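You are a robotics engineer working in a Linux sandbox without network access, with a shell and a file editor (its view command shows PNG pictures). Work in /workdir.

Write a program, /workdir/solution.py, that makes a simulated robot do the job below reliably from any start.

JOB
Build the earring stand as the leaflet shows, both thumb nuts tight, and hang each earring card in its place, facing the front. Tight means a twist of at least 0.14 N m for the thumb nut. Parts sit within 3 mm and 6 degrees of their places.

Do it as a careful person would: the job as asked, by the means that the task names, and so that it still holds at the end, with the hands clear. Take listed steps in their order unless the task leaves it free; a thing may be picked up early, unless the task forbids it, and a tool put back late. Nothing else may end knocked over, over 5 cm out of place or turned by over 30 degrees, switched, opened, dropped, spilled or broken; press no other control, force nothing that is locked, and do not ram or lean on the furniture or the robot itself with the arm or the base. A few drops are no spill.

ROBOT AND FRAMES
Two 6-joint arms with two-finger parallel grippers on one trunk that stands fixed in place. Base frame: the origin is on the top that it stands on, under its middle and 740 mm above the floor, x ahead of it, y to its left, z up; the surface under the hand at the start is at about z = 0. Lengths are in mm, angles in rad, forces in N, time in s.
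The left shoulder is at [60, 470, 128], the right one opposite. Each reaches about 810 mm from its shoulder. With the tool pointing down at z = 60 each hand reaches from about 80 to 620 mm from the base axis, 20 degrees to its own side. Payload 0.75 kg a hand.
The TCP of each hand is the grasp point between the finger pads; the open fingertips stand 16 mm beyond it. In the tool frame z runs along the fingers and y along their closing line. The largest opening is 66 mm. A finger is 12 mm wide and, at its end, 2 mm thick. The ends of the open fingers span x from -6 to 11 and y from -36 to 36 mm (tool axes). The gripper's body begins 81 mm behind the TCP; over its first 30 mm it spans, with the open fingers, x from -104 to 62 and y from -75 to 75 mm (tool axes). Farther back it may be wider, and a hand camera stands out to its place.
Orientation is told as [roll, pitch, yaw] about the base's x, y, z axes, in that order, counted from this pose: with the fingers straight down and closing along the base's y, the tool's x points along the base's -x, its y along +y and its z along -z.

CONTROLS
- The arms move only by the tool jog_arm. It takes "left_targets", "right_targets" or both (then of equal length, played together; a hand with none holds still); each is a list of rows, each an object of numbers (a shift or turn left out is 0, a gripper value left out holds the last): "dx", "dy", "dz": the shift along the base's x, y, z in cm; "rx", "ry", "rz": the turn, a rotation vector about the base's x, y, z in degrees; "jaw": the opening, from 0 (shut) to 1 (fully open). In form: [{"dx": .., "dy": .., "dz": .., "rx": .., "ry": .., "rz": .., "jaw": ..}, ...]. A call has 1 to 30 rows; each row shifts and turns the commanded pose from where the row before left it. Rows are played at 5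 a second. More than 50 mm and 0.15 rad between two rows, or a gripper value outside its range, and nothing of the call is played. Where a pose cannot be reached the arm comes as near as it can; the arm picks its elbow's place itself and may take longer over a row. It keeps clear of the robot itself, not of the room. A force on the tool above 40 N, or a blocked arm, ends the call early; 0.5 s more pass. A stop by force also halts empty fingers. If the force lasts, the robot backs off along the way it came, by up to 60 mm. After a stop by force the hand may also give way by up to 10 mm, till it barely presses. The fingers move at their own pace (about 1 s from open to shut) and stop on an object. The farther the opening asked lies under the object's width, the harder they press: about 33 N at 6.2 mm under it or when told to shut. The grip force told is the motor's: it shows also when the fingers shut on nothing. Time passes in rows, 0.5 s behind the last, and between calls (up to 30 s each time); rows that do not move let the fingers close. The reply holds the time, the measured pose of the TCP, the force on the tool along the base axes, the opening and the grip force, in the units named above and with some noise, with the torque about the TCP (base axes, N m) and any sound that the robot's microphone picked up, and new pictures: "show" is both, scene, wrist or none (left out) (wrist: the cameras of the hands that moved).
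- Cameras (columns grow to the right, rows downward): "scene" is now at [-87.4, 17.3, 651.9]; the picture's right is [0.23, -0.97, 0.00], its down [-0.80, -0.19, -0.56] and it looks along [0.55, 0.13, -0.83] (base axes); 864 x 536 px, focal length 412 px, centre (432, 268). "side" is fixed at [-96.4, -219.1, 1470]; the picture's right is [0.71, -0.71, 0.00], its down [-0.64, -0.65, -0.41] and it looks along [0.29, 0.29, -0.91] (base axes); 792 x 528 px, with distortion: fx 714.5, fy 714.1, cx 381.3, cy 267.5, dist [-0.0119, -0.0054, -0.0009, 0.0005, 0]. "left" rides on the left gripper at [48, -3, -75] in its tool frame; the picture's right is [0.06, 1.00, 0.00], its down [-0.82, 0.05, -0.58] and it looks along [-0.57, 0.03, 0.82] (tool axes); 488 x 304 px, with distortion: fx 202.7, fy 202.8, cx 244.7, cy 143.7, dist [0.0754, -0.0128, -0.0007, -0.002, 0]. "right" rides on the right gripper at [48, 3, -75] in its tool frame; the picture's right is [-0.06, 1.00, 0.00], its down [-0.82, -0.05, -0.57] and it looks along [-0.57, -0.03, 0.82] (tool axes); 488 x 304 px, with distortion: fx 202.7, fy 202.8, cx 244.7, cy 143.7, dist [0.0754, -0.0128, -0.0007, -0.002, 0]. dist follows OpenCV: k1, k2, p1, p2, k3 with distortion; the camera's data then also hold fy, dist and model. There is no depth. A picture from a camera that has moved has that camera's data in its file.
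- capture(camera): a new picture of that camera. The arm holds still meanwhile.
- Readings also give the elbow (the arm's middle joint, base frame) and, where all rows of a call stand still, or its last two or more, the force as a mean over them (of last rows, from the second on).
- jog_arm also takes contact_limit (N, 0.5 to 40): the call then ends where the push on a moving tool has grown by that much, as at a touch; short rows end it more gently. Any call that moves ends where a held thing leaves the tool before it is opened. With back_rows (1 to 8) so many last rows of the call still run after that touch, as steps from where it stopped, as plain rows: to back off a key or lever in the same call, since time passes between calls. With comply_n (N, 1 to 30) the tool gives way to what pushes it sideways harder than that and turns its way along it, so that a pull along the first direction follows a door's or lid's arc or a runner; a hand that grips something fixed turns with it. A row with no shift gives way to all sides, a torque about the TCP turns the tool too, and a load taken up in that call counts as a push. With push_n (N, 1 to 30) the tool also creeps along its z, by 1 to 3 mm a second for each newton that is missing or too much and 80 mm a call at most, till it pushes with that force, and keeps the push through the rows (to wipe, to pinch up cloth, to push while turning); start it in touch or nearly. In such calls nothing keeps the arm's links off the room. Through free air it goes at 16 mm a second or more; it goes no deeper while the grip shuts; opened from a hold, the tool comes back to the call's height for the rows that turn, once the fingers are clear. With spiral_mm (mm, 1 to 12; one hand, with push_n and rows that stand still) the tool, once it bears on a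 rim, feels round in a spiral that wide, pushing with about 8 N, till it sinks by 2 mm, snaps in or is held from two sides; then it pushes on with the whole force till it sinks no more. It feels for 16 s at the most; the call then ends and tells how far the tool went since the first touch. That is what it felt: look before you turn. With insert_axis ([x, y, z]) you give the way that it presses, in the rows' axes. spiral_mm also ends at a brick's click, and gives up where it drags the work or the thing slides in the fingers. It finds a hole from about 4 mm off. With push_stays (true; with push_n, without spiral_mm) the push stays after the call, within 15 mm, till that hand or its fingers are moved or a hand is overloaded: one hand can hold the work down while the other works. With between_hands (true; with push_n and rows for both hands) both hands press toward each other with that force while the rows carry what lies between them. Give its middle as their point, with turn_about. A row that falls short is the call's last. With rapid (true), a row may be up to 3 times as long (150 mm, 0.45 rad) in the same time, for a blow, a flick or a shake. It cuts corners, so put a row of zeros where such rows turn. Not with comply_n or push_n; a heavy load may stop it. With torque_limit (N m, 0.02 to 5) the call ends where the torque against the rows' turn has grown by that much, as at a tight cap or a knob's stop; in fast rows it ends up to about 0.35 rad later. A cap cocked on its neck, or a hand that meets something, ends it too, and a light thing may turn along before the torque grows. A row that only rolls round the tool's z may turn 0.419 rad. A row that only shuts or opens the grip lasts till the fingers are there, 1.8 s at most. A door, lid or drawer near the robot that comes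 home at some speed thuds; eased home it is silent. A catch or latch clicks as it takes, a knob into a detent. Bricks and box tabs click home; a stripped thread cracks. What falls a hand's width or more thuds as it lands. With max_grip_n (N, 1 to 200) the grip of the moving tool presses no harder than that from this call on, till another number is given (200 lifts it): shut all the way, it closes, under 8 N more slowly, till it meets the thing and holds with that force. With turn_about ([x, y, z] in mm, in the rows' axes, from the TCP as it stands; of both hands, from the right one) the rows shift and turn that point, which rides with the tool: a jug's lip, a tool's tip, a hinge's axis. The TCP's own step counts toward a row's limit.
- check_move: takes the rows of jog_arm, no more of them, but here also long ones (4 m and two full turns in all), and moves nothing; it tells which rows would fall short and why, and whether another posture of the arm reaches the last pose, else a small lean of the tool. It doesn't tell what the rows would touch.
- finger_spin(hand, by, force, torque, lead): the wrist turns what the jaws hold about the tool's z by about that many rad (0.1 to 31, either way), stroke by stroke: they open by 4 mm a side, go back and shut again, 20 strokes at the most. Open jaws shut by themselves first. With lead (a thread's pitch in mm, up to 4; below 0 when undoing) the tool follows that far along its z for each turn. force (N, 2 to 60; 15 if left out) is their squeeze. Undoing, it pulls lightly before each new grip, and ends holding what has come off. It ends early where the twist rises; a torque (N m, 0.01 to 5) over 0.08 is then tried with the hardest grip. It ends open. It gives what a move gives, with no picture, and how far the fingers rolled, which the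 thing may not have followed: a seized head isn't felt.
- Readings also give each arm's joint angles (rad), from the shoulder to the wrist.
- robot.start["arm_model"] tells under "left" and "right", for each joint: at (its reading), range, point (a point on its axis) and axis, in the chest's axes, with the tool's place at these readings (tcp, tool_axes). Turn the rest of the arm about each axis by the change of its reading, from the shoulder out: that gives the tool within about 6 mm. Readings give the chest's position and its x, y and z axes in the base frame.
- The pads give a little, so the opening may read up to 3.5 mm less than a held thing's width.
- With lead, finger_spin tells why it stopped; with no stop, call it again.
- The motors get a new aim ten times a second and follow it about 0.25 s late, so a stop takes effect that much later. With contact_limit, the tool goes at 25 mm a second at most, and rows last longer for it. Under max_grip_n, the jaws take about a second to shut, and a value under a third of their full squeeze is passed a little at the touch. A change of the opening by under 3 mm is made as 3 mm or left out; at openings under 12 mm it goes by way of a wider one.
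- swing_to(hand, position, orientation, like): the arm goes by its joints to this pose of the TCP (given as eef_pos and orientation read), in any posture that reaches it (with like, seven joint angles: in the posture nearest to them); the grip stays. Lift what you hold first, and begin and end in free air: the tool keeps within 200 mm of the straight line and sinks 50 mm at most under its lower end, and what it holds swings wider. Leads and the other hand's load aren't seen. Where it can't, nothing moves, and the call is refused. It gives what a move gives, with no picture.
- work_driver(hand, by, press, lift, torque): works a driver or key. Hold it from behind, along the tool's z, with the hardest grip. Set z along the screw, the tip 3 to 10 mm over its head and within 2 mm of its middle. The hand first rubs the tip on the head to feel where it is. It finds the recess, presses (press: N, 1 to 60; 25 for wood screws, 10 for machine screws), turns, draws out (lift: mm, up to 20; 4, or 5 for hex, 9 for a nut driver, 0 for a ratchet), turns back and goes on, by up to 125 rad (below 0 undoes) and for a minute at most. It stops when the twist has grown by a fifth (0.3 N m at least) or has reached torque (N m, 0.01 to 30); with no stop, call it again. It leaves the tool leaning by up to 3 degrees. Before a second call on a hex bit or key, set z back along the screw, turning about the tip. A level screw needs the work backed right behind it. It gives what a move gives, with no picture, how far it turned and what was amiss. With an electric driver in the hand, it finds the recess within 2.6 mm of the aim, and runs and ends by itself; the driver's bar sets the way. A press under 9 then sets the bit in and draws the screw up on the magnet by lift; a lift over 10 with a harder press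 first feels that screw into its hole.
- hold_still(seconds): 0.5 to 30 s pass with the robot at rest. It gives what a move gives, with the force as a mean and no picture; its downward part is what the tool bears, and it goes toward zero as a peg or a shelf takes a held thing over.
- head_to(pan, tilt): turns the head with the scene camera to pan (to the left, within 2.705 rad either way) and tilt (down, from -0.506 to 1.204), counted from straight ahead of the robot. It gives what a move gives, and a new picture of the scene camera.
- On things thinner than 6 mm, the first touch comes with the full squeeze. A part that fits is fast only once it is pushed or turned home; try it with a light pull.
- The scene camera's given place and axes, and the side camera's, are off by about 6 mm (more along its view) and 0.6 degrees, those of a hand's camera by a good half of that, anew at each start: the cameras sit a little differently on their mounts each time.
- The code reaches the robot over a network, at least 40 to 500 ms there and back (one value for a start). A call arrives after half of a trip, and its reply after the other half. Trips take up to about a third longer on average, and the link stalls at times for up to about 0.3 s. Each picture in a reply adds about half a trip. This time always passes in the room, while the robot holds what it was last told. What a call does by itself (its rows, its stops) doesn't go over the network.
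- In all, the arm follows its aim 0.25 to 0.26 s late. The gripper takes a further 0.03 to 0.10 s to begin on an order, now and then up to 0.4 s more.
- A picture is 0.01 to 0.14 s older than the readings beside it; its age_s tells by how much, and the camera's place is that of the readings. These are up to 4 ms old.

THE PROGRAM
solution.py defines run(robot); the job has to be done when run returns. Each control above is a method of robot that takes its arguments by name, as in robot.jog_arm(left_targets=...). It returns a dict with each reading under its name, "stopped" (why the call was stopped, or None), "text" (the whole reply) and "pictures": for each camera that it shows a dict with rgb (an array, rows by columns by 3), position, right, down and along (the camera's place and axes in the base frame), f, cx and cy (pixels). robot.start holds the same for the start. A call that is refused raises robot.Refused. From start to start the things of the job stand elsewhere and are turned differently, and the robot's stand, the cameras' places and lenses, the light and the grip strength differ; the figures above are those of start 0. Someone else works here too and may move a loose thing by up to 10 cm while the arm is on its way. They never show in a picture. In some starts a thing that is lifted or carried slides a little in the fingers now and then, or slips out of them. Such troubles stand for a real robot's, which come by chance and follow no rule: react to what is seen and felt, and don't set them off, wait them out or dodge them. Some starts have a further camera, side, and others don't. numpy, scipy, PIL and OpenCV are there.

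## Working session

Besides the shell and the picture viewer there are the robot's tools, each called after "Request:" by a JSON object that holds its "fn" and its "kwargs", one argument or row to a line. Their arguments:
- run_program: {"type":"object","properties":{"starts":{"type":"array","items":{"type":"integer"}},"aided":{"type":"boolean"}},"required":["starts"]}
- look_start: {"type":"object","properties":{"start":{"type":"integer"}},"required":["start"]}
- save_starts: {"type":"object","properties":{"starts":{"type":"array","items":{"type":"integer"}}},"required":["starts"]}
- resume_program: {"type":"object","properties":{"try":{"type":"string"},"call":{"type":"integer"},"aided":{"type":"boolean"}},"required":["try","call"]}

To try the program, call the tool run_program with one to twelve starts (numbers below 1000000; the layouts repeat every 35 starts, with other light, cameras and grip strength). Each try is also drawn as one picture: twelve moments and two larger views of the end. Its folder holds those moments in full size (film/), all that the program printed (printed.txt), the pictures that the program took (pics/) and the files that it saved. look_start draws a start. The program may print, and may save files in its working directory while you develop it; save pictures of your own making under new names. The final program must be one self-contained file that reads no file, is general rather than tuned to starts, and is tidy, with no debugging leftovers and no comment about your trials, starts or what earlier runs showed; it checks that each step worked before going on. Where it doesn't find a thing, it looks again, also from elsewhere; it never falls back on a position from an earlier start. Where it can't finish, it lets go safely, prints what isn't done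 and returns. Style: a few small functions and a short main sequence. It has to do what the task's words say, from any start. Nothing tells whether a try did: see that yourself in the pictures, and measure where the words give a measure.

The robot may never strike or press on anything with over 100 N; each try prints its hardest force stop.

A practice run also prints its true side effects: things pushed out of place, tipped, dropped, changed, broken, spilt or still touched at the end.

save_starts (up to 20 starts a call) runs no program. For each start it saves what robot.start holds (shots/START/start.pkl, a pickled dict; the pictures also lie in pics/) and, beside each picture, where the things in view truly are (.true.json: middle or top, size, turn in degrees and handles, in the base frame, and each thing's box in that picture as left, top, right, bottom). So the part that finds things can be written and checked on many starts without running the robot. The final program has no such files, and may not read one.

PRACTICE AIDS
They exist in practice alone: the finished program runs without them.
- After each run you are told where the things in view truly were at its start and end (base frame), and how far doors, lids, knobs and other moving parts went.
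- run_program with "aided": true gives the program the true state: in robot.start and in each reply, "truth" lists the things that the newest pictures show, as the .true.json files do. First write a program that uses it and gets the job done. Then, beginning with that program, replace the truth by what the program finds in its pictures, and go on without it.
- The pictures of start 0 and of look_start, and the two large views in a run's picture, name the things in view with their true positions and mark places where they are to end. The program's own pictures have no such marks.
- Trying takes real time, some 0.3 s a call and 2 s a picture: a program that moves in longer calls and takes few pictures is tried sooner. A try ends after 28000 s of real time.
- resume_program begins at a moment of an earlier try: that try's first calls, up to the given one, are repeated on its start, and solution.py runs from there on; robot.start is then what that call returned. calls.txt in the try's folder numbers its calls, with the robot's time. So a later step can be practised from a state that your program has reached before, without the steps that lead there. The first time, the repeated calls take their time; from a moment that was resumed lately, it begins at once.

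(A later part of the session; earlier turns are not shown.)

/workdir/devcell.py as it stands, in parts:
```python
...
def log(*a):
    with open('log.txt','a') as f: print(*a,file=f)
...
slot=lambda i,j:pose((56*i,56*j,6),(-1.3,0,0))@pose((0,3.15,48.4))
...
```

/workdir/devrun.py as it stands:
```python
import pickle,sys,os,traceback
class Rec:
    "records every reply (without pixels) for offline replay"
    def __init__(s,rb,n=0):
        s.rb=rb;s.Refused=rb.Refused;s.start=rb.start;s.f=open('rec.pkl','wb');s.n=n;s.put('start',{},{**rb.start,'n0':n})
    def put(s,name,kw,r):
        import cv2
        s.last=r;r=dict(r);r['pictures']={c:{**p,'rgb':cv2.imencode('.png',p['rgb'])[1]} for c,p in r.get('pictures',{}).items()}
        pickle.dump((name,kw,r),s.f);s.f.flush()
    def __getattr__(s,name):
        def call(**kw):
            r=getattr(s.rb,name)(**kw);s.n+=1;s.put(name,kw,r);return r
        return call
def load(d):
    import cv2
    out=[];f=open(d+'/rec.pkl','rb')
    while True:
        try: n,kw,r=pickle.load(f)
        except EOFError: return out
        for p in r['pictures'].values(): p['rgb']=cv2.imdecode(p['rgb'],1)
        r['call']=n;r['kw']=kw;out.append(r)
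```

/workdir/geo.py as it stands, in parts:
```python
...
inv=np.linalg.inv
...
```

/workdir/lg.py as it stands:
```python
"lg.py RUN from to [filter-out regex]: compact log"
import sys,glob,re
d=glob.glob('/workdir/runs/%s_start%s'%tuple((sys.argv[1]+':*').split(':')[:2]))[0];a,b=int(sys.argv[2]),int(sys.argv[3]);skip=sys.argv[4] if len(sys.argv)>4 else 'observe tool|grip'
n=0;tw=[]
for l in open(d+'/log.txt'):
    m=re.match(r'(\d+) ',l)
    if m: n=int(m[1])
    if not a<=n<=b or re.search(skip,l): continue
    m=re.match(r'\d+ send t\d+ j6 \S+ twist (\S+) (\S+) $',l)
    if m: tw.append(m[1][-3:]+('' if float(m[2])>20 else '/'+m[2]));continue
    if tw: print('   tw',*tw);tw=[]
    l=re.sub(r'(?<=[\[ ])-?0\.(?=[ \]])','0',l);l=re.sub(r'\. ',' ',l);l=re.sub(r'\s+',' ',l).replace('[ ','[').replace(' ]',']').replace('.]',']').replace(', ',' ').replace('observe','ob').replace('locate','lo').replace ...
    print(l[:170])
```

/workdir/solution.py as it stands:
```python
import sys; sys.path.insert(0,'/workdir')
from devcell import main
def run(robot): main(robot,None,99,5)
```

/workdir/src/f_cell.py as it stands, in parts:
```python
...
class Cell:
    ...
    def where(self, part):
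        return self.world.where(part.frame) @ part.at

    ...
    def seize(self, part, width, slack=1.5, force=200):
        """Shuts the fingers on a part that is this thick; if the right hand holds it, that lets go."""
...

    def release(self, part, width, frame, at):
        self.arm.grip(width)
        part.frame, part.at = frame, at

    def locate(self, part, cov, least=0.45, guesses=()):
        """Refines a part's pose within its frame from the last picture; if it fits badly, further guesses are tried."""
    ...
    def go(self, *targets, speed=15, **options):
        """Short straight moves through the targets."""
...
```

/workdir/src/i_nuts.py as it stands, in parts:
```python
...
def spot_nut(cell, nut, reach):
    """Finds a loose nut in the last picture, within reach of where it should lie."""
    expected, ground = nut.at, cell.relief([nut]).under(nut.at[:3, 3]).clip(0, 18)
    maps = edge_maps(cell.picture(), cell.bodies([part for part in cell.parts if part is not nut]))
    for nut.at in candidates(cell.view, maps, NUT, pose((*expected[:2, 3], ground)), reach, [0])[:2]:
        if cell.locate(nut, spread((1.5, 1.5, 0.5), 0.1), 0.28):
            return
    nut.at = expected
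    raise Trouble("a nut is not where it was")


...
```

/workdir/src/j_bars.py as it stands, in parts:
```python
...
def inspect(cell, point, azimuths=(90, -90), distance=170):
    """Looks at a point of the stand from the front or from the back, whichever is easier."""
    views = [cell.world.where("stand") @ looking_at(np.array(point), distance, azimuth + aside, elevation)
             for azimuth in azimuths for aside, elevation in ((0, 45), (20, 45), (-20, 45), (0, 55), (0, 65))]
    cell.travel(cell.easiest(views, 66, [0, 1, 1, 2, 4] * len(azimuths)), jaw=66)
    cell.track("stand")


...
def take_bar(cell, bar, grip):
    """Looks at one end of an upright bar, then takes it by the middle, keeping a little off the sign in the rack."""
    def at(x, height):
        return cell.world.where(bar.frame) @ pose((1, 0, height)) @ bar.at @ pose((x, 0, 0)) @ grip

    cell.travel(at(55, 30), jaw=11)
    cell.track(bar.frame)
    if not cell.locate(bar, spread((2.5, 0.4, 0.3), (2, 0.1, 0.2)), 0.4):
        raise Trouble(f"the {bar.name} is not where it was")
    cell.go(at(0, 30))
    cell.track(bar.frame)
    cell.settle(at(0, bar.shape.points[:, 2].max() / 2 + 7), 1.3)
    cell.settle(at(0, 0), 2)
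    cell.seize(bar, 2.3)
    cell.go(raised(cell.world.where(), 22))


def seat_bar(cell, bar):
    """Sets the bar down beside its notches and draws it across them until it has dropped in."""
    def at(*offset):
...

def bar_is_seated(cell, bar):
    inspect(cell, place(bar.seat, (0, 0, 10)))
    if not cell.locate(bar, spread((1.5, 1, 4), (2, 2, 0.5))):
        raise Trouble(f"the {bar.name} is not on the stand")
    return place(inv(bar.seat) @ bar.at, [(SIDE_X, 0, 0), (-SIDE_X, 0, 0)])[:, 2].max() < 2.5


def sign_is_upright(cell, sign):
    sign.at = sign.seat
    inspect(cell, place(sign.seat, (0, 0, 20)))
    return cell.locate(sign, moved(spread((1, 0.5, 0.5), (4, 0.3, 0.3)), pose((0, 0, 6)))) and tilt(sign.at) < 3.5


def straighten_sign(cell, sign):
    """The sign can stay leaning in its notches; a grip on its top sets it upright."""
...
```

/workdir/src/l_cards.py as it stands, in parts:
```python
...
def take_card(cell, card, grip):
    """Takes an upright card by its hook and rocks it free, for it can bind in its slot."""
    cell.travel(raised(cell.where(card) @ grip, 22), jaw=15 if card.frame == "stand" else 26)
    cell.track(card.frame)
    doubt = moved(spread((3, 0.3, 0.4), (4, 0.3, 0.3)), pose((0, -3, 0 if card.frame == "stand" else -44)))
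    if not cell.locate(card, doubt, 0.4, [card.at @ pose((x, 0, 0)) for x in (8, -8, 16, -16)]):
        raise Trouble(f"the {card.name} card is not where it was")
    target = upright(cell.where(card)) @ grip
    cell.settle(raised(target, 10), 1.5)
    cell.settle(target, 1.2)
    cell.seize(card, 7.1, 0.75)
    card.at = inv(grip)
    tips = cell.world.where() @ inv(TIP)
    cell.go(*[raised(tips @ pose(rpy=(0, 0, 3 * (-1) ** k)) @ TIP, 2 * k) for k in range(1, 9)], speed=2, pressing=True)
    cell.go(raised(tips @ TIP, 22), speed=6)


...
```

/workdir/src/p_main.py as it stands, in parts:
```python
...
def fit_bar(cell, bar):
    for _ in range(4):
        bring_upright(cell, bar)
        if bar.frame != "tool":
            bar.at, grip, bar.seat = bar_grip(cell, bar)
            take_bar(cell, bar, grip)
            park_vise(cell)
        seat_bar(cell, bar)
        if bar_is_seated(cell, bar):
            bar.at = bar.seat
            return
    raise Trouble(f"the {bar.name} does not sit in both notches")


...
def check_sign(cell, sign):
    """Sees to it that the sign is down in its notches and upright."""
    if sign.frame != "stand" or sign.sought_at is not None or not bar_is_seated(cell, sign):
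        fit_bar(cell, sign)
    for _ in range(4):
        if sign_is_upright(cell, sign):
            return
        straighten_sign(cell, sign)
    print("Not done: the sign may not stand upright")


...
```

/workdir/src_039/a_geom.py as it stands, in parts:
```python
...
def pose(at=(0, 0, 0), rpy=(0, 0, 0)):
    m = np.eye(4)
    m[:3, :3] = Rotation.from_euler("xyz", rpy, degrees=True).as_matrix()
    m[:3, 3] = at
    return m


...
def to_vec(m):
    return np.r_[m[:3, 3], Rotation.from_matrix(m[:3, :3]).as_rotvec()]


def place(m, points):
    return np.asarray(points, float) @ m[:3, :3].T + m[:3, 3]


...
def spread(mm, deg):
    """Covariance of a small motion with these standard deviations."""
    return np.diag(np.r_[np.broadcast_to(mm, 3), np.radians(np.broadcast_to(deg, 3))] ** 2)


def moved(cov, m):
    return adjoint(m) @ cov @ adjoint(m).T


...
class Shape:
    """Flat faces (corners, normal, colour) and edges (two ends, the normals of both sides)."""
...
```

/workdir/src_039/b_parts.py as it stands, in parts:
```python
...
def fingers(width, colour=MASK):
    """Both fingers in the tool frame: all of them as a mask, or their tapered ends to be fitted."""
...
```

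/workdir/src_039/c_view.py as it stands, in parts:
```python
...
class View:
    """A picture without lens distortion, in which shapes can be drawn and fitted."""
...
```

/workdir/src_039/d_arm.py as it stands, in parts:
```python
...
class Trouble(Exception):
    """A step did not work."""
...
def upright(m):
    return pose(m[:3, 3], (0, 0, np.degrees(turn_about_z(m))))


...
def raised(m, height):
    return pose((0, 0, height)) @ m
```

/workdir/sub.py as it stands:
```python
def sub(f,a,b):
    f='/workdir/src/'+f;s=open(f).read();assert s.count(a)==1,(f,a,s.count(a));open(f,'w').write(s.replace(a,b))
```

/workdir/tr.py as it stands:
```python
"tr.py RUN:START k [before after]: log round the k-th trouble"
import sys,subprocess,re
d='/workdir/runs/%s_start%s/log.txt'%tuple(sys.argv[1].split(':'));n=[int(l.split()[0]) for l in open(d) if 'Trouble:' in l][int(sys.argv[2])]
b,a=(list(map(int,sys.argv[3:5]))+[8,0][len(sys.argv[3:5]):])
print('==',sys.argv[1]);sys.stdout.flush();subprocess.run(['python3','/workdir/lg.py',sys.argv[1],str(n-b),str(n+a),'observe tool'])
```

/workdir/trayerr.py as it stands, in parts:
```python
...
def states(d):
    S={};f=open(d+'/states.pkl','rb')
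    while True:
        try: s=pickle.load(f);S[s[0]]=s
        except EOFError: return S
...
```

```bash
cd /workdir; cp -r src src_042; python3 - <<'E'
from sub import sub
sub('f_cell.py','''    def release(self, part, width, frame, at):''','''    def rock_free(self, pivot, turn):
        """Lifts the held part out of a slot in which it can bind, rocking it about a pivot."""
        hand = inv(pivot) @ self.world.where()
        rocked = [raised(pivot @ pose(rpy=np.array(turn) * (-1) ** k) @ hand, 2 * k) for k in range(1, 9)]
        self.go(*rocked, speed=2, pressing=True)
        self.go(raised(pivot @ hand, 22), speed=6)

    def release(self, part, width, frame, at):''')
sub('l_cards.py','''    tips = cell.world.where() @ inv(TIP)
    cell.go(*[raised(tips @ pose(rpy=(0, 0, 3 * (-1) ** k)) @ TIP, 2 * k) for k in range(1, 9)], speed=2, pressing=True)
    cell.go(raised(tips @ TIP, 22), speed=6)
''','''    cell.rock_free(cell.world.where() @ inv(TIP), (0, 0, 3))
''')
sub('l_cards.py','''    """Takes an upright card by its hook and rocks it free, for it can bind in its slot."""''','''    """Takes an upright card by its hook."""''')
sub('j_bars.py','''    cell.seize(bar, 2.3)
    cell.go(raised(cell.world.where(), 22))
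''','''    cell.seize(bar, 2.3)
    if bar.taken_from[0] == "stand":
        cell.rock_free(raised(cell.where(bar), 7), (3, 0, 0))
    else:
        cell.go(raised(cell.world.where(), 22))
''')
sub('j_bars.py','''def bar_is_seated(cell, bar):
    inspect(cell, place(bar.seat, (0, 0, 10)))
    if not cell.locate(bar, spread((1.5, 1, 4), (2, 2, 0.5))):
        raise Trouble(f"the {bar.name} is not on the stand")
    return place(inv(bar.seat) @ bar.at, [(SIDE_X, 0, 0), (-SIDE_X, 0, 0)])[:, 2].max() < 2.5
''','''def bar_is_seated(cell, bar):
    """Whether a look, or else a second one from the front, shows both ends of a bar down in their notches."""
    for azimuths, distance in (((90, -90), 170), ((90,), 195)):
        bar.at = bar.seat
        inspect(cell, place(bar.seat, (0, 0, 10)), azimuths, distance)
        seen = cell.locate(bar, spread((1.5, 1, 4), (2, 2, 0.5)))
        if seen and place(inv(bar.seat) @ bar.at, [(SIDE_X, 0, 0), (-SIDE_X, 0, 0)])[:, 2].max() < 2.5:
            bar.at = bar.seat
            return True
    if not seen:
        raise Trouble(f"the {bar.name} is not on the stand")
    return False
''')
sub('p_main.py','''        if bar_is_seated(cell, bar):
            bar.at = bar.seat
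            return
''','''        if bar_is_seated(cell, bar):
            return
''')
sub('p_main.py','''    """Sees to it that the sign is down in its notches and upright."""
    if sign.frame != "stand" or sign.sought_at is not None or not bar_is_seated(cell, sign):
        fit_bar(cell, sign)
    for _ in range(4):
        if sign_is_upright(cell, sign):
            return
        straighten_sign(cell, sign)
''','''    """Sees to it that the sign is upright and down in its notches."""
    if sign.frame != "stand" or sign.sought_at is not None:
        fit_bar(cell, sign)
    for _ in range(5):
        erect = sign_is_upright(cell, sign)
        if not erect:
            straighten_sign(cell, sign)
        if not bar_is_seated(cell, sign):
            fit_bar(cell, sign)
        elif erect:
            return
''')
sub('i_nuts.py','0.1), 0.28):','0.1), 0.2):')
E
python3 carderr.py 042 | tail -20; cat devcell.py; cat exp_vise.py; cat sol.sh
```

```text
042_start47 0.8 -0.5 1.2 -0.8 -0.0 -0.2 -0.1 0.7 0.5 | 0.8 0.3 0.3 -0.5 -0.3 -0.0 -0.1 0.0 0.3 | 0 0 0 0 0 0 0 0 0 | 1 1 1 1 1 1 1 1 0
042_start48 0.8 -0.5 -1.0 0.9 -0.7 -0.3 -0.3 -0.9 -0.2 | -0.3 0.4 0.0 0.6 0.4 -0.3 0.7 0.3 0.6 | 0 0 0 0 0 0 0 0 0 | 1 1 1 1 1 1 0 0 0
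042_start49 -1.2 -0.9 1.2 0.5 -0.3 -0.0 0.2 0.4 0.6 | -0.3 0.1 -0.7 -0.6 -0.1 0.3 0.3 -0.3 0.1 | 0 0 0 0 0 0 0 0 0 | 1 1 1 1 1 1 0 0 0
042_start50 -0.8 0.5 1.7 -1.3 -1.0 0.2 -0.9 0.3 0.6 | -0.4 -0.6 -0.7 -0.6 -0.9 -1.0 0.2 0.1 -0.2 | 0 0 0 0 0 0 0 0 0 | 1 1 1 1 1 1 1 1 0
042_start51 1.3 -0.6 -0.2 1.2 0.6 1.0 0.2 0.6 0.0 | -0.3 -0.2 0.1 -0.4 0.3 0.5 -0.1 0.2 0.9 | 0 0 0 0 0 0 0 0 0 | 1 0 0 1 1 1 0 0 0
042_start52 -0.3 0.8 0.8 -0.3 -0.3 0.7 0.6 0.6 0.6 | -0.1 0.2 0.5 -0.1 0.2 0.5 -0.1 0.2 0.5 | 0 0 0 0 0 0 0 0 0 | 2 1 1 2 2 1 1 1 0
042_start53 0.9 0.9 -0.0 0.7 0.7 0.8 1.5 0.6 -0.4 | 0.4 0.5 -0.4 -0.6 -0.5 -0.4 -0.6 -0.5 -0.4 | 0 0 0 0 0 0 0 0 0 | 1 1 1 1 1 1 1 1 0
042_start54 -0.6 -1.4 -0.4 -1.3 -0.1 -0.0 -0.9 0.2 1.3 | 0.3 0.7 0.0 0.3 0.5 -0.1 0.1 0.4 -0.3 | 0 0 0 0 0 0 0 0 0 | 1 1 1 1 1 1 0 0 0
042_start55 -0.4 0.7 0.7 0.6 -0.3 -0.3 0.6 1.6 0.7 | -0.0 0.2 0.5 -0.1 0.2 0.5 -0.2 0.0 0.4 | 0 0 0 0 0 0 0 0 0 | 2 2 1 1 1 1 1 1 0
042_start56 -1.2 -0.5 0.3 0.3 0.1 -1.3 -1.3 0.5 0.3 | -0.3 -0.3 -0.4 -0.1 -0.0 -0.7 -0.4 -0.6 -0.5 | 0 0 0 0 0 0 0 0 0 | 1 1 1 1 1 1 0 0 0
042_start57 -0.1 1.1 2.4 -0.7 0.5 -0.2 -0.1 -1.0 -0.7 | -0.4 -0.5 -0.7 0.4 0.3 -0.0 -0.7 -0.0 -0.3 | 0 0 0 0 0 0 0 0 0 | 3 2 1 2 1 1 1 1 0
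042_start58 -0.4 -1.1 0.2 -1.3 0.0 -0.6 0.8 0.2 -0.6 | -0.6 0.0 -0.2 0.1 -0.1 -0.5 0.1 -0.3 0.3 | 0 0 0 0 0 0 0 0 0 | 2 1 1 1 1 1 0 0 0
"development harness: logging, overlays, checkpoints"
import sys; sys.path.insert(0,'/workdir')
import dev,copy
from dev import *
from devrun import Rec
from exlib import aim
P=lambda t:pose(t['centre'][:2]+[0],(0,0,t['yaw']))
def log(*a):
    with open('log.txt','a') as f: print(*a,file=f)
def d6(m): v=to_vec(m);return np.r_[v[:3],np.degrees(v[3:])]
_look,_observe,_locate,_follow,_grip=Cell.look,Cell.observe,Cell.locate,Arm.follow,Arm.grip
def snap(c):
    W=c.world
    pickle.dump((c.robot.n,W.where('camera'),W.where(),c.arm.width,[(p.name,p.frame,c.where(p)) for p in c.parts]),open('states.pkl','ab'))
def look(c,*frames):
    out=_look(c,*frames);snap(c);return out
def observe(c,frame,*a,**k):
    W=c.world;g=inv(W.where())@W.where(frame);r=_observe(c,frame,*a,**k);e=difference(inv(g),inv(W.where(frame))@W.where())
    log(c.robot.n,'  observe',frame,'%.2f'%r,-e[:3].round(1),-np.degrees(e[3:]).round(1));return r
def locate(c,part,*a,**k):
    g=part.at;r=_locate(c,part,*a,**k);log(c.robot.n,'  locate',part.name,part.frame,r,'%.2f/%d'%(dev.LAST.share,dev.LAST.count),d6(inv(g)@part.at).round(1));snap(c);return r
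def follow(a,path,*b,**k):
    _follow(a,path,*b,**k)
    if len(path):
        e=difference(a.chain(a.q)[0],a.chain(path[-1])[0])
        log(a.robot.n,a.hand[0],'t%.0f'%a.reply['time'],'rows',len(path),a.chain(a.q)[0][:3,3].round(),'err',e[:3].round(1),np.degrees(e[3:]).round(1),'F',a.reply[a.hand+'_force'],'w',a.width,a.reply['stopped'] or '')
_send=Arm.send
def send(a,rows,**k):
    r=_send(a,rows,**k);t=[l for l in a.reply['text'].split('\n') if 'heard' in l]
    if t or not r or (rows and all(x.get('dx',0)==0 for x in rows) and sum(x.get('rz',0) for x in rows)<-1): log(a.robot.n,'send t%.0f'%a.reply['time'],'j6 %.0f twist %.2f'%(np.degrees(a.q[5]),a.twist()),a.width,(a.reply['stopped'] or '')[:75],*t)
    return r
Arm.send=send
def grip(a,*b,**k):
    _grip(a,*b,**k);log(a.robot.n,'grip',b,a.width,a.reply[a.hand+'_finger_force'])
_fit=Fit.__init__
def fit(f,*a,**k): _fit(f,*a,**k);dev.LAST=f
Fit.__init__=fit
Cell.look,Cell.observe,Cell.locate,Arm.follow,Arm.grip=look,observe,locate,follow,grip
def checkpoint(c,tag,quiet=False):
    rb=c.robot;n=rb.n;c.robot=c.arm.robot=None;v,c.view=c.view,None
    if hasattr(c,'right'): c.right.robot=None
    pickle.dump((n,c),open('cp_%s.pkl'%tag,'wb'));c.robot=c.arm.robot=rb;c.view=v
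    if hasattr(c,'right'): c.right.robot=rb
    if not quiet: print('checkpoint',tag,n)
def restore(robot,d,tag):
    n,c=pickle.load(open('/workdir/runs/%s/cp_%s.pkl'%(d,tag),'rb'));rb=Rec(robot,n);c.robot=c.arm.robot=rb
    W=c.world
    if len(W.x)==35:
        k=np.r_[:26,26,27,31,32,33,37,38,39,43];x,cov=np.zeros(56),np.zeros((56,56));W.origins={}
        for j,f in enumerate(W.FLAT):
            v=W.x[26+3*j:29+3*j];W.origins[f]=from_vec([v[0],v[1],0,0,0,v[2]]);T=np.eye(35);T[26+3*j:28+3*j,26+3*j:28+3*j]=W.origins[f][:2,:2].T;W.cov=T@W.cov@T.T
        x[:26]=W.x[:26];cov[np.ix_(k,k)]=W.cov;W.x,W.cov=x,cov
    if not hasattr(c,'right'):
        rb.start={**pickle.load(open('/workdir/runs/%s/rec.pkl'%d,'rb'))[2],**rb.start};c.right=Arm(rb,'right')
        c.world.put('vise',VISE,0,0);c.add('vise',WRIST,'vise');note_vise(c)
        for p in c.parts: p.taken_from=p.sought_at=None
    if hasattr(c,'right'): c.right.robot=rb
    for p in c.parts: p.askew=getattr(p,'askew',False)
    return c
TRAY_ORDER=(('black','cream','teal'),('cream','pink','black'),('black','teal','pink'))
slot=lambda i,j:pose((56*i,56*j,6),(-1.3,0,0))@pose((0,3.15,48.4))
def aided_cell(robot):
    rb=Rec(robot);c=Cell(rb);c.right=Arm(rb,'right');T=rb.start['truth']
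    by=lambda n:[t for t in T if t['name']==n]
    c.world.put('stand',P(by('earring stand base')[0]),3,1)
    c.world.put('rack',P(min(by('stepped side'),key=lambda t:t['centre'][1])),3,1)
    cards=by('earring card');c.world.put('tray',pose([*np.mean([t['centre'][:2] for t in cards],0),0],(0,0,cards[0]['yaw']))@pose((0,-3,0)),3,1)
    c.add('base',BASE,'stand');c.add('rack',RACK,'rack');c.add('tray',TRAY,'tray')
    for x in (0,-40): c.add('side',SIDE,'rack',pose((x,-2,16)))
    for x in (114,88,62): c.add('rail',RAIL,'rack',pose((x,-8,22),(0,0,90)))
    c.add('sign',SIGN,'rack',pose((36,-8,22),(0,0,90)))
    for j,r in enumerate(TRAY_ORDER):
        for i,k in enumerate(r): c.add(k,CARDS[k],'tray',slot(i-1,j-1))
    return c
def right_to(c,m,**k):
    a=c.right;a.follow(a.paced([a.posture(m)],35),**k)
def show(c,t,d,az,el):
    try: right_to(c,aim(t,d,az,el,18),show='wrist')
    except Trouble: log('unreachable show')
def calib(c):
    S=c.world.where('stand')
    c.travel(aim(S[:3,3],260,0,75,15));c.look('tool','stand','rack','tray')
    c.travel(aim(S[:3,3],230,60,70,15),jaw=35);c.look('tool','stand','rack')
    c.travel(aim(S[:3,3],240,-80,70,15),jaw=66);c.look('stand','tray')
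def watch(rb):
    "logs true jumps of things between pictures (aided runs)"
    put=rb.put;last={}
    def put2(name,kw,r):
        put(name,kw,r)
        for t in r.get('truth') or []:
            if t['name']=='earring stand base':
                p=np.r_[t['centre'][:2],t['yaw']]
                if 'p' in last and norm(p-last['p'])>3: log(rb.n,'TRUE base moved',(p-last['p']).round())
                last['p']=p
    rb.put=put2;return rb
NAMES={'side':'stepped side','rail':'card rail','sign':'stall sign',**{k:'earring card' for k in CARDS}}
def dump(c,part,far,near,found):
    T=[t for t in c.robot.last.get('truth') or [] if t['name']==NAMES.get(part.name)];m=c.where(part);p=c.middle(part)
    V=lambda S:[(cv2.imencode('.png',s.view.rgb)[1],s.view.valid,s.view.focal,s.view.centre,s.view.pose) for s in S]
    pickle.dump(dict(name=part.name,far=V(far),near=V(near),centre=part.sought_at,m=m,found=found,truth=T,tool=inv(c.world.where('camera'))@c.world.where(),parts=[(q.name,q.frame,c.where(q)) for q in c.parts if q is not part],right=c.right.width),open('search_%d.pkl'%c.robot.n,'wb'))
    t=min(T,key=lambda t:norm(p-t['centre'])) if T else None
    log(c.robot.n,'NEAR',part.name,len(near),[round(float(s),2) for s,_ in found],p.round(),'tilt %.0f'%tilt(m),'TRUE',t and ((p-t['centre']).round(),t['tilt']))
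FOUND=[];_refined,_closely,_pick,_put=dev.refined,dev.look_closely,dev.pick_up,World.put
def refined(*a): r=_refined(*a);FOUND.append(r);return r
def look_closely(c,part,sights):
    n=len(sights);log(c.robot.n,'FAR',[round(float(s),2) for s,_ in FOUND]);FOUND.clear()
    r=_closely(c,part,sights);dump(c,part,sights[:n],sights[n:],list(FOUND));FOUND.clear();return r
def pick_up(c,part,hold,width):
    log(c.robot.n,'HOLD',width,d6(hold@inv(TIP))[:3].round(),round(tilt(c.where(part)@hold@DOWN)),round(picking_mark(c,part,hold,width,c.relief([part]))),part.name!='nut' and passing(part,hold,width)[::2]);return _pick(c,part,hold,width)
def put(W,name,m,mm,deg):
    if name in W.FLAT and name in W.origins and mm==8: log(W.arm.robot.n,'MOVED',name,d6(inv(W.where(name))@m).round())
    return _put(W,name,m,mm,deg)
dev.refined,dev.look_closely,dev.pick_up,World.put=refined,look_closely,pick_up,put
def main(robot,start=None,until=99,TRIES=5,ks=None,before=None):
    import traceback
    out=[]
    def say(*a):
        log(c.robot.n,*a)
        if a[0].startswith('Not done'): out.append(a[0])
        if a[0]=='Trouble:': out.append('%d:%s'%(k,str(a[1]).replace('a move was cut short: stopped in row','')[:44]))
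    dev.print=say;dev.d6=d6;dev.TRIES=TRIES;k=0
    c=None
    try:
        if start:
            c=restore(robot,*start);watch(c.robot);k=start[1]
        else: c=Cell(watch(Rec(robot)));survey(c)
        S=steps(c)
        for k in ks or range(k,min(until,len(S))):
            log(c.robot.n,'STEP',k,S[k][1].__name__);checkpoint(c,k,quiet=True)
            if before: before(c,k)
            attempt(c,*S[k][1:])
        out.append('DONE')
    except (Trouble,Failure) as e: out.append('FAILED %d@%d'%(k,c.robot.n))
    except Exception as e: log(traceback.format_exc());out.append('CRASH %d %r'%(k,e))
    try:
        import judge
        out.append(judge.judge(c.robot.capture(camera='scene').get('truth') or []))
    except Exception as e: out.append(repr(e))
    print(out)
"dev: injected drops at the given steps, with recovery"
from devcell import *
import devcell,traceback
INJ={'on':None}
_travel=Cell.travel
def travel(c,target,jaw=None,**k):
    if INJ['on'] is not None and any(p.frame=='tool' for p in c.parts): INJ['now']=INJ['on'];INJ['on']=None
    return _travel(c,target,jaw,**k)
Cell.travel=travel
_fol=Arm.follow
def follow(a,path,*b,**k):
    if INJ.get('now') is not None:
        d=np.cumsum(norm(np.diff([a.chain(q)[0][:3,3] for q in [a.goal,*path]],axis=0),axis=1))
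        j=min(int(np.searchsorted(d,INJ['now'])),len(path)-3);INJ['now']=None
        rows=a.rows(path[:j+4])+[{}]*3
        j=max(j-1,0);rows[j].update(opening(a.width+10));rows[min(j+5,len(rows)-1)].update(opening(0))
        a.send(rows+[{}]*4);a.goal=a.q
        raise Trouble('injected drop')
    return _fol(a,path,*b,**k)
Arm.follow=follow
def main(robot,plan):
    "plan: start -> (steps, {step: mm along the travel})"
    s=int(os.getcwd().split('start')[-1]);ks,drop=plan[s]
    def before(c,k): INJ['on']=drop.get(k)
    devcell.main(robot,ks=ks,before=before,TRIES=4)
#!/bin/bash
# sol.sh "args of main" [module]
cat > /workdir/solution.py <<X
import sys; sys.path.insert(0,'/workdir')
from ${2:-devcell} import main
def run(robot): main(robot$1)
X
```

```bash
cd /workdir; grep -h "STEP 14\|STEP 15" runs/042_start51/log.txt; cat > exp_resign.py <<'E'
from devcell import *
import devcell
def main(robot,start,until):
    ok=dev.bar_is_seated;n=[0]
    def fake(c,b):
        n[0]+=1;r=ok(c,b);log(c.robot.n,'SEATED',r);return r and n[0]>1
    dev.bar_is_seated=fake
    devcell.main(robot,start,until)
E
./sol.sh ",('042_start51',14),15" exp_resign
```

```text
484 STEP 14 check_sign
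511 STEP 15 fit_card
```

Request:
{"fn": "resume_program", "kwargs": {
  "try": "042_start51",
  "call": 484,
  "aided": true
}}

```text
start 51: the program ran to its end; ended at 950 s after 26 calls; force stops 0; side effects: none; picture: runs/043_start51/film.png
truly, at the start (base frame, mm): earring stand base middle [389.0, 194.0, 18.0], turned 17.0 degrees; stepped side middle [363.0, 514.0, 84.0], turned -92.0 degrees; stepped side middle [362.0, 474.0, 84.0], turned -92.0 degrees; card rail middle [351.0, 360.0, 32.0], turned -2.0 degrees; card rail middle [351.0, 386.0, 32.0], turned -2.0 degrees; card rail middle [352.0, 412.0, 32.0], turned -2.0 degrees; stall sign middle [353.0, 438.0, 45.0], turned -2.0 degrees; earring card middle [416.0, -39.0, 31.0], turned -96.0 degrees; earring card middle [366.0, 23.0, 31.0], turned -96.0 degrees; earring card middle [465.0, -101.0, 31.0], turned -96.0 degrees; earring card middle [354.0, -88.0, 31.0], turned -96.0 degrees; earring card middle [422.0, 17.0, 31.0], turned -96.0 degrees; earring card middle [472.0, -45.0, 31.0], turned -96.0 degrees; earring card middle [410.0, -95.0, 31.0], turned -96.0 degrees; earring card middle [360.0, -33.0, 31.0], turned -96.0 degrees; earring card middle [478.0, 11.0, 31.0], turned -96.0 degrees
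truly, at the end (base frame, mm): earring stand base middle [392.0, 200.0, 18.0], turned 18.0 degrees; stepped side middle [311.0, 176.0, 84.0], turned 18.0 degrees; stepped side middle [473.0, 228.0, 84.0], turned 18.0 degrees; card rail middle [400.0, 178.0, 74.0], turned -162.0 degrees; card rail middle [389.0, 213.0, 102.0], turned 18.0 degrees; card rail middle [377.0, 250.0, 130.0], turned 18.0 degrees; stall sign middle [368.0, 276.0, 171.0], turned 18.0 degrees; earring card middle [208.0, -8.0, 31.0], turned -98.0 degrees; earring card middle [329.0, 234.0, 117.0], turned 18.0 degrees; earring card middle [257.0, -67.0, 31.0], turned -98.0 degrees; earring card middle [144.0, -60.0, 31.0], turned -98.0 degrees; earring card middle [216.0, 48.0, 31.0], turned -97.0 degrees; earring card middle [264.0, -15.0, 31.0], turned -98.0 degrees; earring card middle [426.0, 265.0, 117.0], turned 18.0 degrees; earring card middle [377.0, 249.0, 117.0], turned 18.0 degrees; earring card middle [271.0, 35.0, 31.0], turned -98.0 degrees
['14:the sign is not where it was', 'DONE', 'side 0.8/0 rail 1.4/0 sign 1.8/7 card 94.7/0']
```

```bash
cd /workdir; cat runs/043_start51/log.txt | cut -c1-170; python3 tr.py 2>&1 | head -3; ls runs/043_start51/pics
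```

```text
484 STEP 14 check_sign
486 l t905 rows 32 [359. 312. 253.] err [-1.1  0.6  2.6] [ 0.2 -0.4 -0. ] F [2.1, -1.4, 0.1] w 65.6 
487   observe stand 0.60 [-0.6 -1.6  4.4] [-0.6 -0.   0.3]
487   locate sign stand True 0.64/171 [-0.4  0.4 -0.2  0.5  0.   0. ]
488 l t907 rows 2 [360. 314. 237.] err [-0.4  0.6  0.4] [ 0.   0.1 -0.1] F [-0.7, -0.3, 1.1] w 65.6 
489   observe stand 0.54 [ 1.  -0.2 -0.1] [ 0.1  0.1 -0.3]
489   locate sign stand True 0.84/139 [-0.1 -1.   4.1 -7.7 -0.1 -0.1]
491 l t915 rows 30 [363. 214. 251.] err [-0.1  0.6 -0.8] [0.1 0.3 0.2] F [-1.6, 2.5, -1.2] w 65.6 
492   observe stand 0.56 [-0.4 -0.4  0.8] [ 0.  -0.1  0.2]
492   locate sign stand True 0.65/133 [-0.3 -0.8  0.7 -6.9 -0.2 -0.2]
492 SEATED True
493 l t918 rows 13 [319. 255. 218.] err [-0.9  0.2  0.8] [ 0.1 -0.3  0.4] F [1.7, -1.6, 0.3] w 11.0 
494   observe stand 0.58 [ 0.3 -0.5 -0.5] [ 0.1 -0.   0.2]
494   locate sign stand False 0.33/145 [0. 0. 0. 0. 0. 0.]
494 Trouble: the sign is not where it was
495 l t920 rows 4 [319. 256. 243.] err [-0.2  0.6  0.1] [-0.2  0.  -0.1] F [-0.3, 0.8, -0.4] w 11.0 
496 grip (66.0,) 66.0 0.1
497 l t924 rows 6 [297. 295. 302.] err [-0.8 -0.2  1. ] [-0.3 -0.4  0.1] F [1.8, -1.2, 1.1] w 11.0 
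498 l t927 rows 15 [204. 640. 270.] err [ 1.   0.2 -1.3] [ 0.2  0.  -0.1] F [-0.1, -0.6, -0.5] w 11.0 
500 l t936 rows 18 [363. 203. 219.] err [-3.   2.5 -3.6] [0.6 0.4 0. ] F [-1.4, 2.3, -0.8] w 65.6 
501   observe tool 0.90 [0. 0. 0.] [ 0.  0. -0.]
501   observe stand 0.63 [0.3 0.3 1.2] [-0.2  0.1  0. ]
501   observe rack 0.71 [-0.5 -0.8  0.1] [-0.  0. -0.]
501   observe tray 0.00 [-0.  0.  0.] [-0.  0. -0.]
502 l t939 rows 10 [373. 180. 173.] err [0.7 0.4 2.1] [-0.4 -0.1 -0.3] F [0.2, -0.4, 1.2] w 34.6 
503   observe tool 0.82 [-0. -0. -0.] [ 0.  0. -0.]
503   observe stand 0.68 [ 0.5  0.5 -0.2] [ 0.  -0.1  0.1]
503   observe rack 0.64 [-0.4 -0.9  0. ] [-0.   0.  -0.2]
503   observe tray 0.00 [ 0. -0. -0.] [-0.  0.  0.]
504 l t945 rows 21 [386. 222. 181.] err [-0.   0.   1.4] [-0.3 -0.1  0.1] F [0.0, -1.0, 1.1] w 65.6 
505   observe tool 0.96 [-0.  0.  0.] [-0.  0.  0.]
505   observe stand 0.68 [-0.4 -0.7 -0.4] [ 0.1  0.  -0.3]
505   observe rack 0.00 [-0. -0. -0.] [ 0.  0. -0.]
505   observe tray 0.88 [ 0.1 -0.1  0. ] [-0.  -0.   0.1]
506 l t948 rows 8 [358. 314. 253.] err [-0.4 -0.3  2.4] [ 0.5 -0.4 -0.3] F [2.0, -0.9, 1.3] w 65.6 
507   observe stand 0.60 [-1.9 -3.4  1. ] [-0.6  0.4 -0.4]
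507   locate sign stand True 0.66/175 [ 0.3 -0.3 -0.1 -0.5 -0.   0. ]
508 l t949 rows 1 [360. 317. 240.] err [ 0.8 -0.2  0.6] [-0.  -0.2 -0.4] F [-0.4, 0.1, 1.4] w 65.6 
509   observe stand 0.49 [-0.3 -0.4  0. ] [ 0.1  0.1 -0.2]
509   locate sign stand True 0.56/144 [ 0.3 -0.2  1.6  2.5  0.3  0.2]
509 SEATED True
Traceback (most recent call last):
  File "/workdir/tr.py", line 3, in <module>
    d='/workdir/runs/%s_start%s/log.txt'%tuple(sys.argv[1].split(':'));n=[int(l.split()[0]) for l in open(d) if 'Trouble:' in l][int(sys.argv[2])]
539_left.json
539_left.png
542_left.json
542_left.png
544_left.json
544_left.png
547_left.json
547_left.png
549_left.json
549_left.png
555_scene.json
555_scene.png
557_left.json
557_left.png
559_left.json
559_left.png
561_left.json
561_left.png
563_left.json
563_left.png
565_left.json
565_left.png
566_scene.json
566_scene.png
```

```bash
cd /workdir; sed -n '/^class Fit/,/^def likeness/p' src/c_view.py; cat ov.py | head -40; grep -h "sign" runs/042_start*/printed.txt | sed 's/.*side/side/' 
```

```text
class Fit:
    """Moves a shape from its guessed pose in the camera frame onto the edges in a view.
    cov is the doubt of the guess, in the shape's frame; others are bodies that may hide it."""

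    def __init__(self, view, shape, guess, cov, others=(), search=True):
        self.pose, self.cov, self.information = guess, cov, np.zeros((6, 6))
        self.count, self.share = 0, 0.
        for wide in (search, False, False):
            if wide or self.count == 0 or norm(slopes @ x) > 0.7 * np.sqrt(self.count):
                drawing = view.draw([(shape, self.pose), *others])
                points, normal, contrast = view.edge_points(shape, self.pose, drawing)
            self.count = len(points)
            if self.count < 8:
                self.share = 0.
                return
            slopes = view.slopes(self.pose, points, normal)
            doubt = np.sqrt(((slopes @ cov) * slopes).sum(1))
            reach = int(np.clip(3 * np.percentile(doubt, 90), 5, 45)) if wide else 5
            strength, where = view.edge_strength(view.pixels(place(self.pose, points)), normal, contrast, reach)
            x, self.information, match = best_motion(strength, where, slopes, cov,
                                                     to_vec(inv(guess) @ self.pose), wide)
            self.pose = self.pose @ from_vec(x)
        self.points, self.match, self.share = points, match, match.sum() / max(self.count, 16)
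        self.cov = inv(self.information + inv(cov))


"ov.py RUN [calls...] : hand pictures with the program's belief drawn over them"
from dev import *
from devrun import load
d=glob.glob('runs/%s_start%s'%tuple((sys.argv[1]+':*').split(':')[:2]))[0];args=[a for a in sys.argv[2:] if '=' not in a];opt=dict(a.split('=') for a in sys.argv[2:] if '=' in a)
S={};f=open(d+'/states.pkl','rb')
while True:
    try: s=pickle.load(f);S[s[0]]=s
    except EOFError: break
L=load(d);n0=L[0].get('n0',0)
SH={'base':BASE,'rack':RACK,'tray':TRAY,'side':SIDE,'rail':RAIL,'sign':SIGN,'nut':NUT,**CARDS}
ims=[];s=int(opt.get('s',2));crop=eval(opt.get('crop','None'))
for n in ([int(a) for a in args] or sorted(S)):
    r=L[n-n0]
    if n in S and 'left' in r['pictures']:
        _,cam,tool_,w,parts=S[n];v=View(r['pictures']['left']);v.pose=cam;B=[(SH[k],inv(cam)@m) for k,fr,m in parts if k in SH]
        d_=v.draw(B+[(fingers(w),inv(cam)@tool_)])
        im=cv2.resize(np.clip(v.rgb*float(opt.get('g',1.2)),0,255).astype(np.uint8),None,fx=s,fy=s,interpolation=cv2.INTER_CUBIC)
        for (sh,m),(k,fr,_) in zip(B,[p for p in parts if p[0] in SH]):
            if opt.get('raw'): break
            for u in v.pixels(place(m,v.edge_points(sh,m,d_,step=3 if s<4 else 1.5)[0])):
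                x,y=np.rint((u+.5)*s-.5).astype(int)
                if 0<=x<im.shape[1]-1 and 0<=y<im.shape[0]-1: im[y:y+1+(s>2),x:x+1+(s>2)]=(255,0,255) if fr=='tool' else (0,255,255)
        im=im[::-1,::-1]
    elif not r['pictures']: continue
    else:
        k=list(r['pictures'])[0];im=r['pictures'][k]['rgb'];im=cv2.resize(im if k=='scene' else im[::-1,::-1],None,fx=s,fy=s,interpolation=cv2.INTER_CUBIC)
    if crop: im=im[crop[1]*s:crop[3]*s,crop[0]*s:crop[2]*s]
    im=im.copy();cv2.putText(im,str(n),(3,20),0,.7,(255,0,0),2);ims.append(im)
save(tile(ims,int(opt.get('c',2))))
side 1.0/0 rail 1.0/0 sign 0.6/0 card 1.8/1']
side 0.5/0 rail 0.7/0 sign 0.3/0 card 1.1/1']
side 1.0/0 rail 1.0/0 sign 0.7/0 card 1.9/1']
side 1.6/0 rail 1.4/0 sign 1.1/0 card 2.5/1']
side 1.1/0 rail 0.7/0 sign 0.6/0 card 1.3/1']
side 1.5/0 rail 1.1/0 sign 1.2/0 card 1.2/2']
side 0.5/0 rail 0.4/0 sign 0.4/0 card 1.5/1']
side 0.4/0 rail 0.6/0 sign 0.5/0 card 1.5/1']
side 0.6/0 rail 1.0/0 sign 0.1/0 card 1.8/2']
side 1.0/0 rail 1.6/0 sign 1.0/0 card 1.6/1']
side 1.6/0 rail 1.5/0 sign 1.7/0 card 3.2/3']
side 1.3/0 rail 1.7/0 sign 0.6/0 card 1.7/2']
```

```bash
cd /workdir; export OMP_NUM_THREADS=1 OPENBLAS_NUM_THREADS=1; cat > t70.py <<'E'
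"sign lean: stand fitted with / without the sign"
from dev import *
from devrun import load
SH={'base':BASE,'rack':RACK,'tray':TRAY,'side':SIDE,'rail':RAIL,'sign':SIGN,'nut':NUT,**CARDS}
d6=lambda m:np.r_[to_vec(m)[:3],np.degrees(to_vec(m)[3:])]
for d in sorted(glob.glob('runs/04[23]_start*')):
    S={};f=open(d+'/states.pkl','rb')
    while True:
        try: s=pickle.load(f);S[s[0]]=s
        except EOFError: break
    L=load(d);n0=L[0].get('n0',0);step=0;out=[]
    for l in open(d+'/log.txt'):
        w=l.split()
        if 'STEP' in l: step=int(w[2])
        if 'locate sign stand' in l and step in(14,28):
            n=int(w[0]);r=L[n-n0];_,cam,tool_,wd,parts=S[n];v=View(r['pictures']['left']);v.pose=cam
            st=[m for k,fr,m in parts if k=='base'][0];y,z=NOTCHES[3];seat=pose((0,y,TOP+z-14))
            firm=sum((SH[k].at(inv(st)@m) for k,fr,m in parts if fr=='stand' and k not in CARDS and k!='sign'),Shape())
            oth=[(fingers(wd),inv(cam)@tool_)]+[(SH[k],inv(cam)@m) for k,fr,m in parts if k in CARDS]
            F=Fit(v,firm,inv(cam)@st,spread(3,0.7),oth+[(SIGN,inv(cam)@st@seat)])
            cov=moved(spread((1,.5,.5),(4,.3,.3)),pose((0,0,6)))
            R=[Fit(v,SIGN,F.pose@seat@pose((0,0,6),(a,0,0))@pose((0,0,-6)),cov,oth+[(firm,F.pose)]) for a in (0,-6,6)]
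            b=max(R,key=lambda f:f.share)
            T=[t['tilt'] for t in r.get('truth') or [] if t['name']=='stall sign']
            side='F' if place(inv(st),cam[:3,3])[1]<y else 'B'
            out.append('%d%s %.2f/%d z%.1f %.1f(%.2f) %.1f(%.2f) T%s'%(n,side,F.share,F.count,d6(inv(inv(cam)@st)@F.pose)[2],d6(inv(F.pose@seat)@R[0].pose)[3],R[0].share,d6(inv(F.pose@seat)@b.pose)[3],b.share,T))
    print(d[5:],' | '.join(out))
E
python3 t70.py
```

```text
042_start47 471F 0.71/154 z-0.2 -7.4(0.68) -7.4(0.68) T[7] | 473F 0.73/123 z-0.4 -6.8(0.69) -6.6(0.70) T[7] | 483F 0.74/103 z0.1 0.7(0.87) 0.7(0.87) T[0] | 628F 0.73/146 z-0.2 0.3(0.83) 0.3(0.83) T[0] | 630F 0.72/120 z0.0 0.6(0.85) 0.6(0.86) T[0]
042_start48 462F 0.70/139 z-0.4 0.6(0.78) 0.6(0.78) T[0] | 464F 0.70/106 z-0.5 0.6(0.88) 0.6(0.89) T[0] | 599F 0.69/140 z-0.5 0.7(0.80) 0.7(0.81) T[0] | 601F 0.70/113 z-0.5 0.6(0.85) 0.6(0.86) T[0]
042_start49 480F 0.78/144 z-0.5 0.5(0.90) 0.5(0.90) T[0] | 482F 0.80/116 z-0.4 0.5(0.86) 0.5(0.86) T[0] | 642F 0.73/158 z-0.5 0.3(0.83) 0.3(0.83) T[0] | 644F 0.71/129 z-0.5 0.5(0.93) 0.5(0.93) T[0]
042_start50 482F 0.73/149 z-0.6 -0.2(0.72) -0.2(0.72) T[0] | 484F 0.73/127 z-0.3 0.5(0.72) 0.6(0.74) T[0] | 631F 0.71/157 z-0.6 -0.3(0.76) -0.1(0.76) T[0] | 633F 0.71/129 z-0.3 0.6(0.74) 0.6(0.74) T[0]
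042_start51 487B 0.71/71 z3.8 -7.5(0.89) -7.5(0.89) T[7] | 489B 0.76/290 z0.6 -0.9(0.41) -4.0(0.82) T[7] | 509B 0.75/76 z0.3 -0.0(0.79) -0.0(0.81) T[0] | 511B 0.80/69 z-0.2 -0.1(0.78) -0.2(0.78) T[0] | 704B 0.78/75 z-0.0 -0.3(0.81) -0.3(0.81) T[0] | 706B 0.78/72 z-0.2 -0.3(0.79) -0.3(0.81) T[0]
042_start52 490F 0.65/159 z-0.9 -0.2(0.62) -0.1(0.63) T[0] | 492F 0.68/136 z-0.6 0.1(0.60) 0.2(0.60) T[0] | 656F 0.67/155 z-0.5 -0.2(0.67) -0.2(0.67) T[0] | 658F 0.65/147 z-0.5 -0.1(0.63) 0.0(0.64) T[0]
042_start53 545F 0.75/141 z-0.6 -6.5(0.83) -6.5(0.83) T[7] | 547F 0.73/110 z-0.8 -6.1(0.84) -6.1(0.86) T[7] | 556F 0.78/100 z-0.1 0.5(0.91) 0.5(0.92) T[0] | 702F 0.73/134 z-0.4 0.2(0.94) 0.2(0.94) T[0] | 704F 0.74/114 z-0.4 0.4(0.92) 0.4(0.92) T[0]
042_start54 457F 0.70/155 z-0.5 0.1(0.76) 0.1(0.76) T[0] | 459F 0.72/139 z-0.2 0.4(0.78) 0.4(0.78) T[0] | 616F 0.73/164 z-0.4 0.3(0.80) 0.3(0.80) T[0] | 618F 0.74/146 z-0.2 0.2(0.70) 0.2(0.71) T[0]
042_start55 490F 0.68/136 z-0.5 -0.1(0.63) -0.1(0.63) T[0] | 492F 0.72/103 z-0.0 0.7(0.61) 0.8(0.63) T[0] | 632F 0.67/131 z-0.3 -0.2(0.60) -0.2(0.60) T[0] | 634F 0.72/112 z-0.1 0.1(0.58) 0.1(0.58) T[0]
042_start56 556F 0.75/130 z-0.2 -6.9(0.73) -7.0(0.74) T[7] | 558F 0.79/109 z-0.2 -6.9(0.70) -6.8(0.70) T[7] | 566F 0.76/105 z0.2 0.8(0.85) 0.8(0.85) T[0] | 713F 0.72/146 z-0.2 0.5(0.78) 0.5(0.78) T[0] | 715F 0.72/129 z-0.2 0.8(0.86) 0.8(0.86) T[0]
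042_start57 529F 0.79/154 z-0.5 -6.8(0.84) -6.7(0.84) T[7] | 531F 0.76/135 z-0.3 -6.8(0.78) -6.7(0.80) T[7] | 541F 0.75/121 z-0.1 0.5(0.94) 0.5(0.94) T[0] | 695F 0.78/163 z-0.4 0.1(0.93) 0.1(0.93) T[0] | 697F 0.78/143 z0.0 0.4(0.92) 0.4(0.92) T[0]
042_start58 465F 0.73/129 z0.1 0.5(0.88) 0.6(0.88) T[0] | 467F 0.76/112 z0.0 0.5(0.90) 0.5(0.90) T[0] | 607F 0.75/142 z-0.2 0.5(0.90) 0.5(0.90) T[0] | 609F 0.76/117 z0.0 0.6(0.91) 0.6(0.91) T[0]
043_start51 487B 0.67/59 z3.7 -7.6(0.90) -7.7(0.91) T[7] | 489B 0.73/80 z4.1 -6.6(0.86) -6.6(0.86) T[7] | 492F 0.71/122 z-0.3 -8.1(0.63) -7.7(0.64) T[7] | 494F 0.73/284 z-0.3 -0.5(0.32) -7.2(0.46) T[7] | 507B 0.68/51 z1.1 -7.9(0.91) -7.9(0.91) T[7] | 509B 0.66/71 z1.0 -6.9(0.84) -6.9(0.84) T[7]
```

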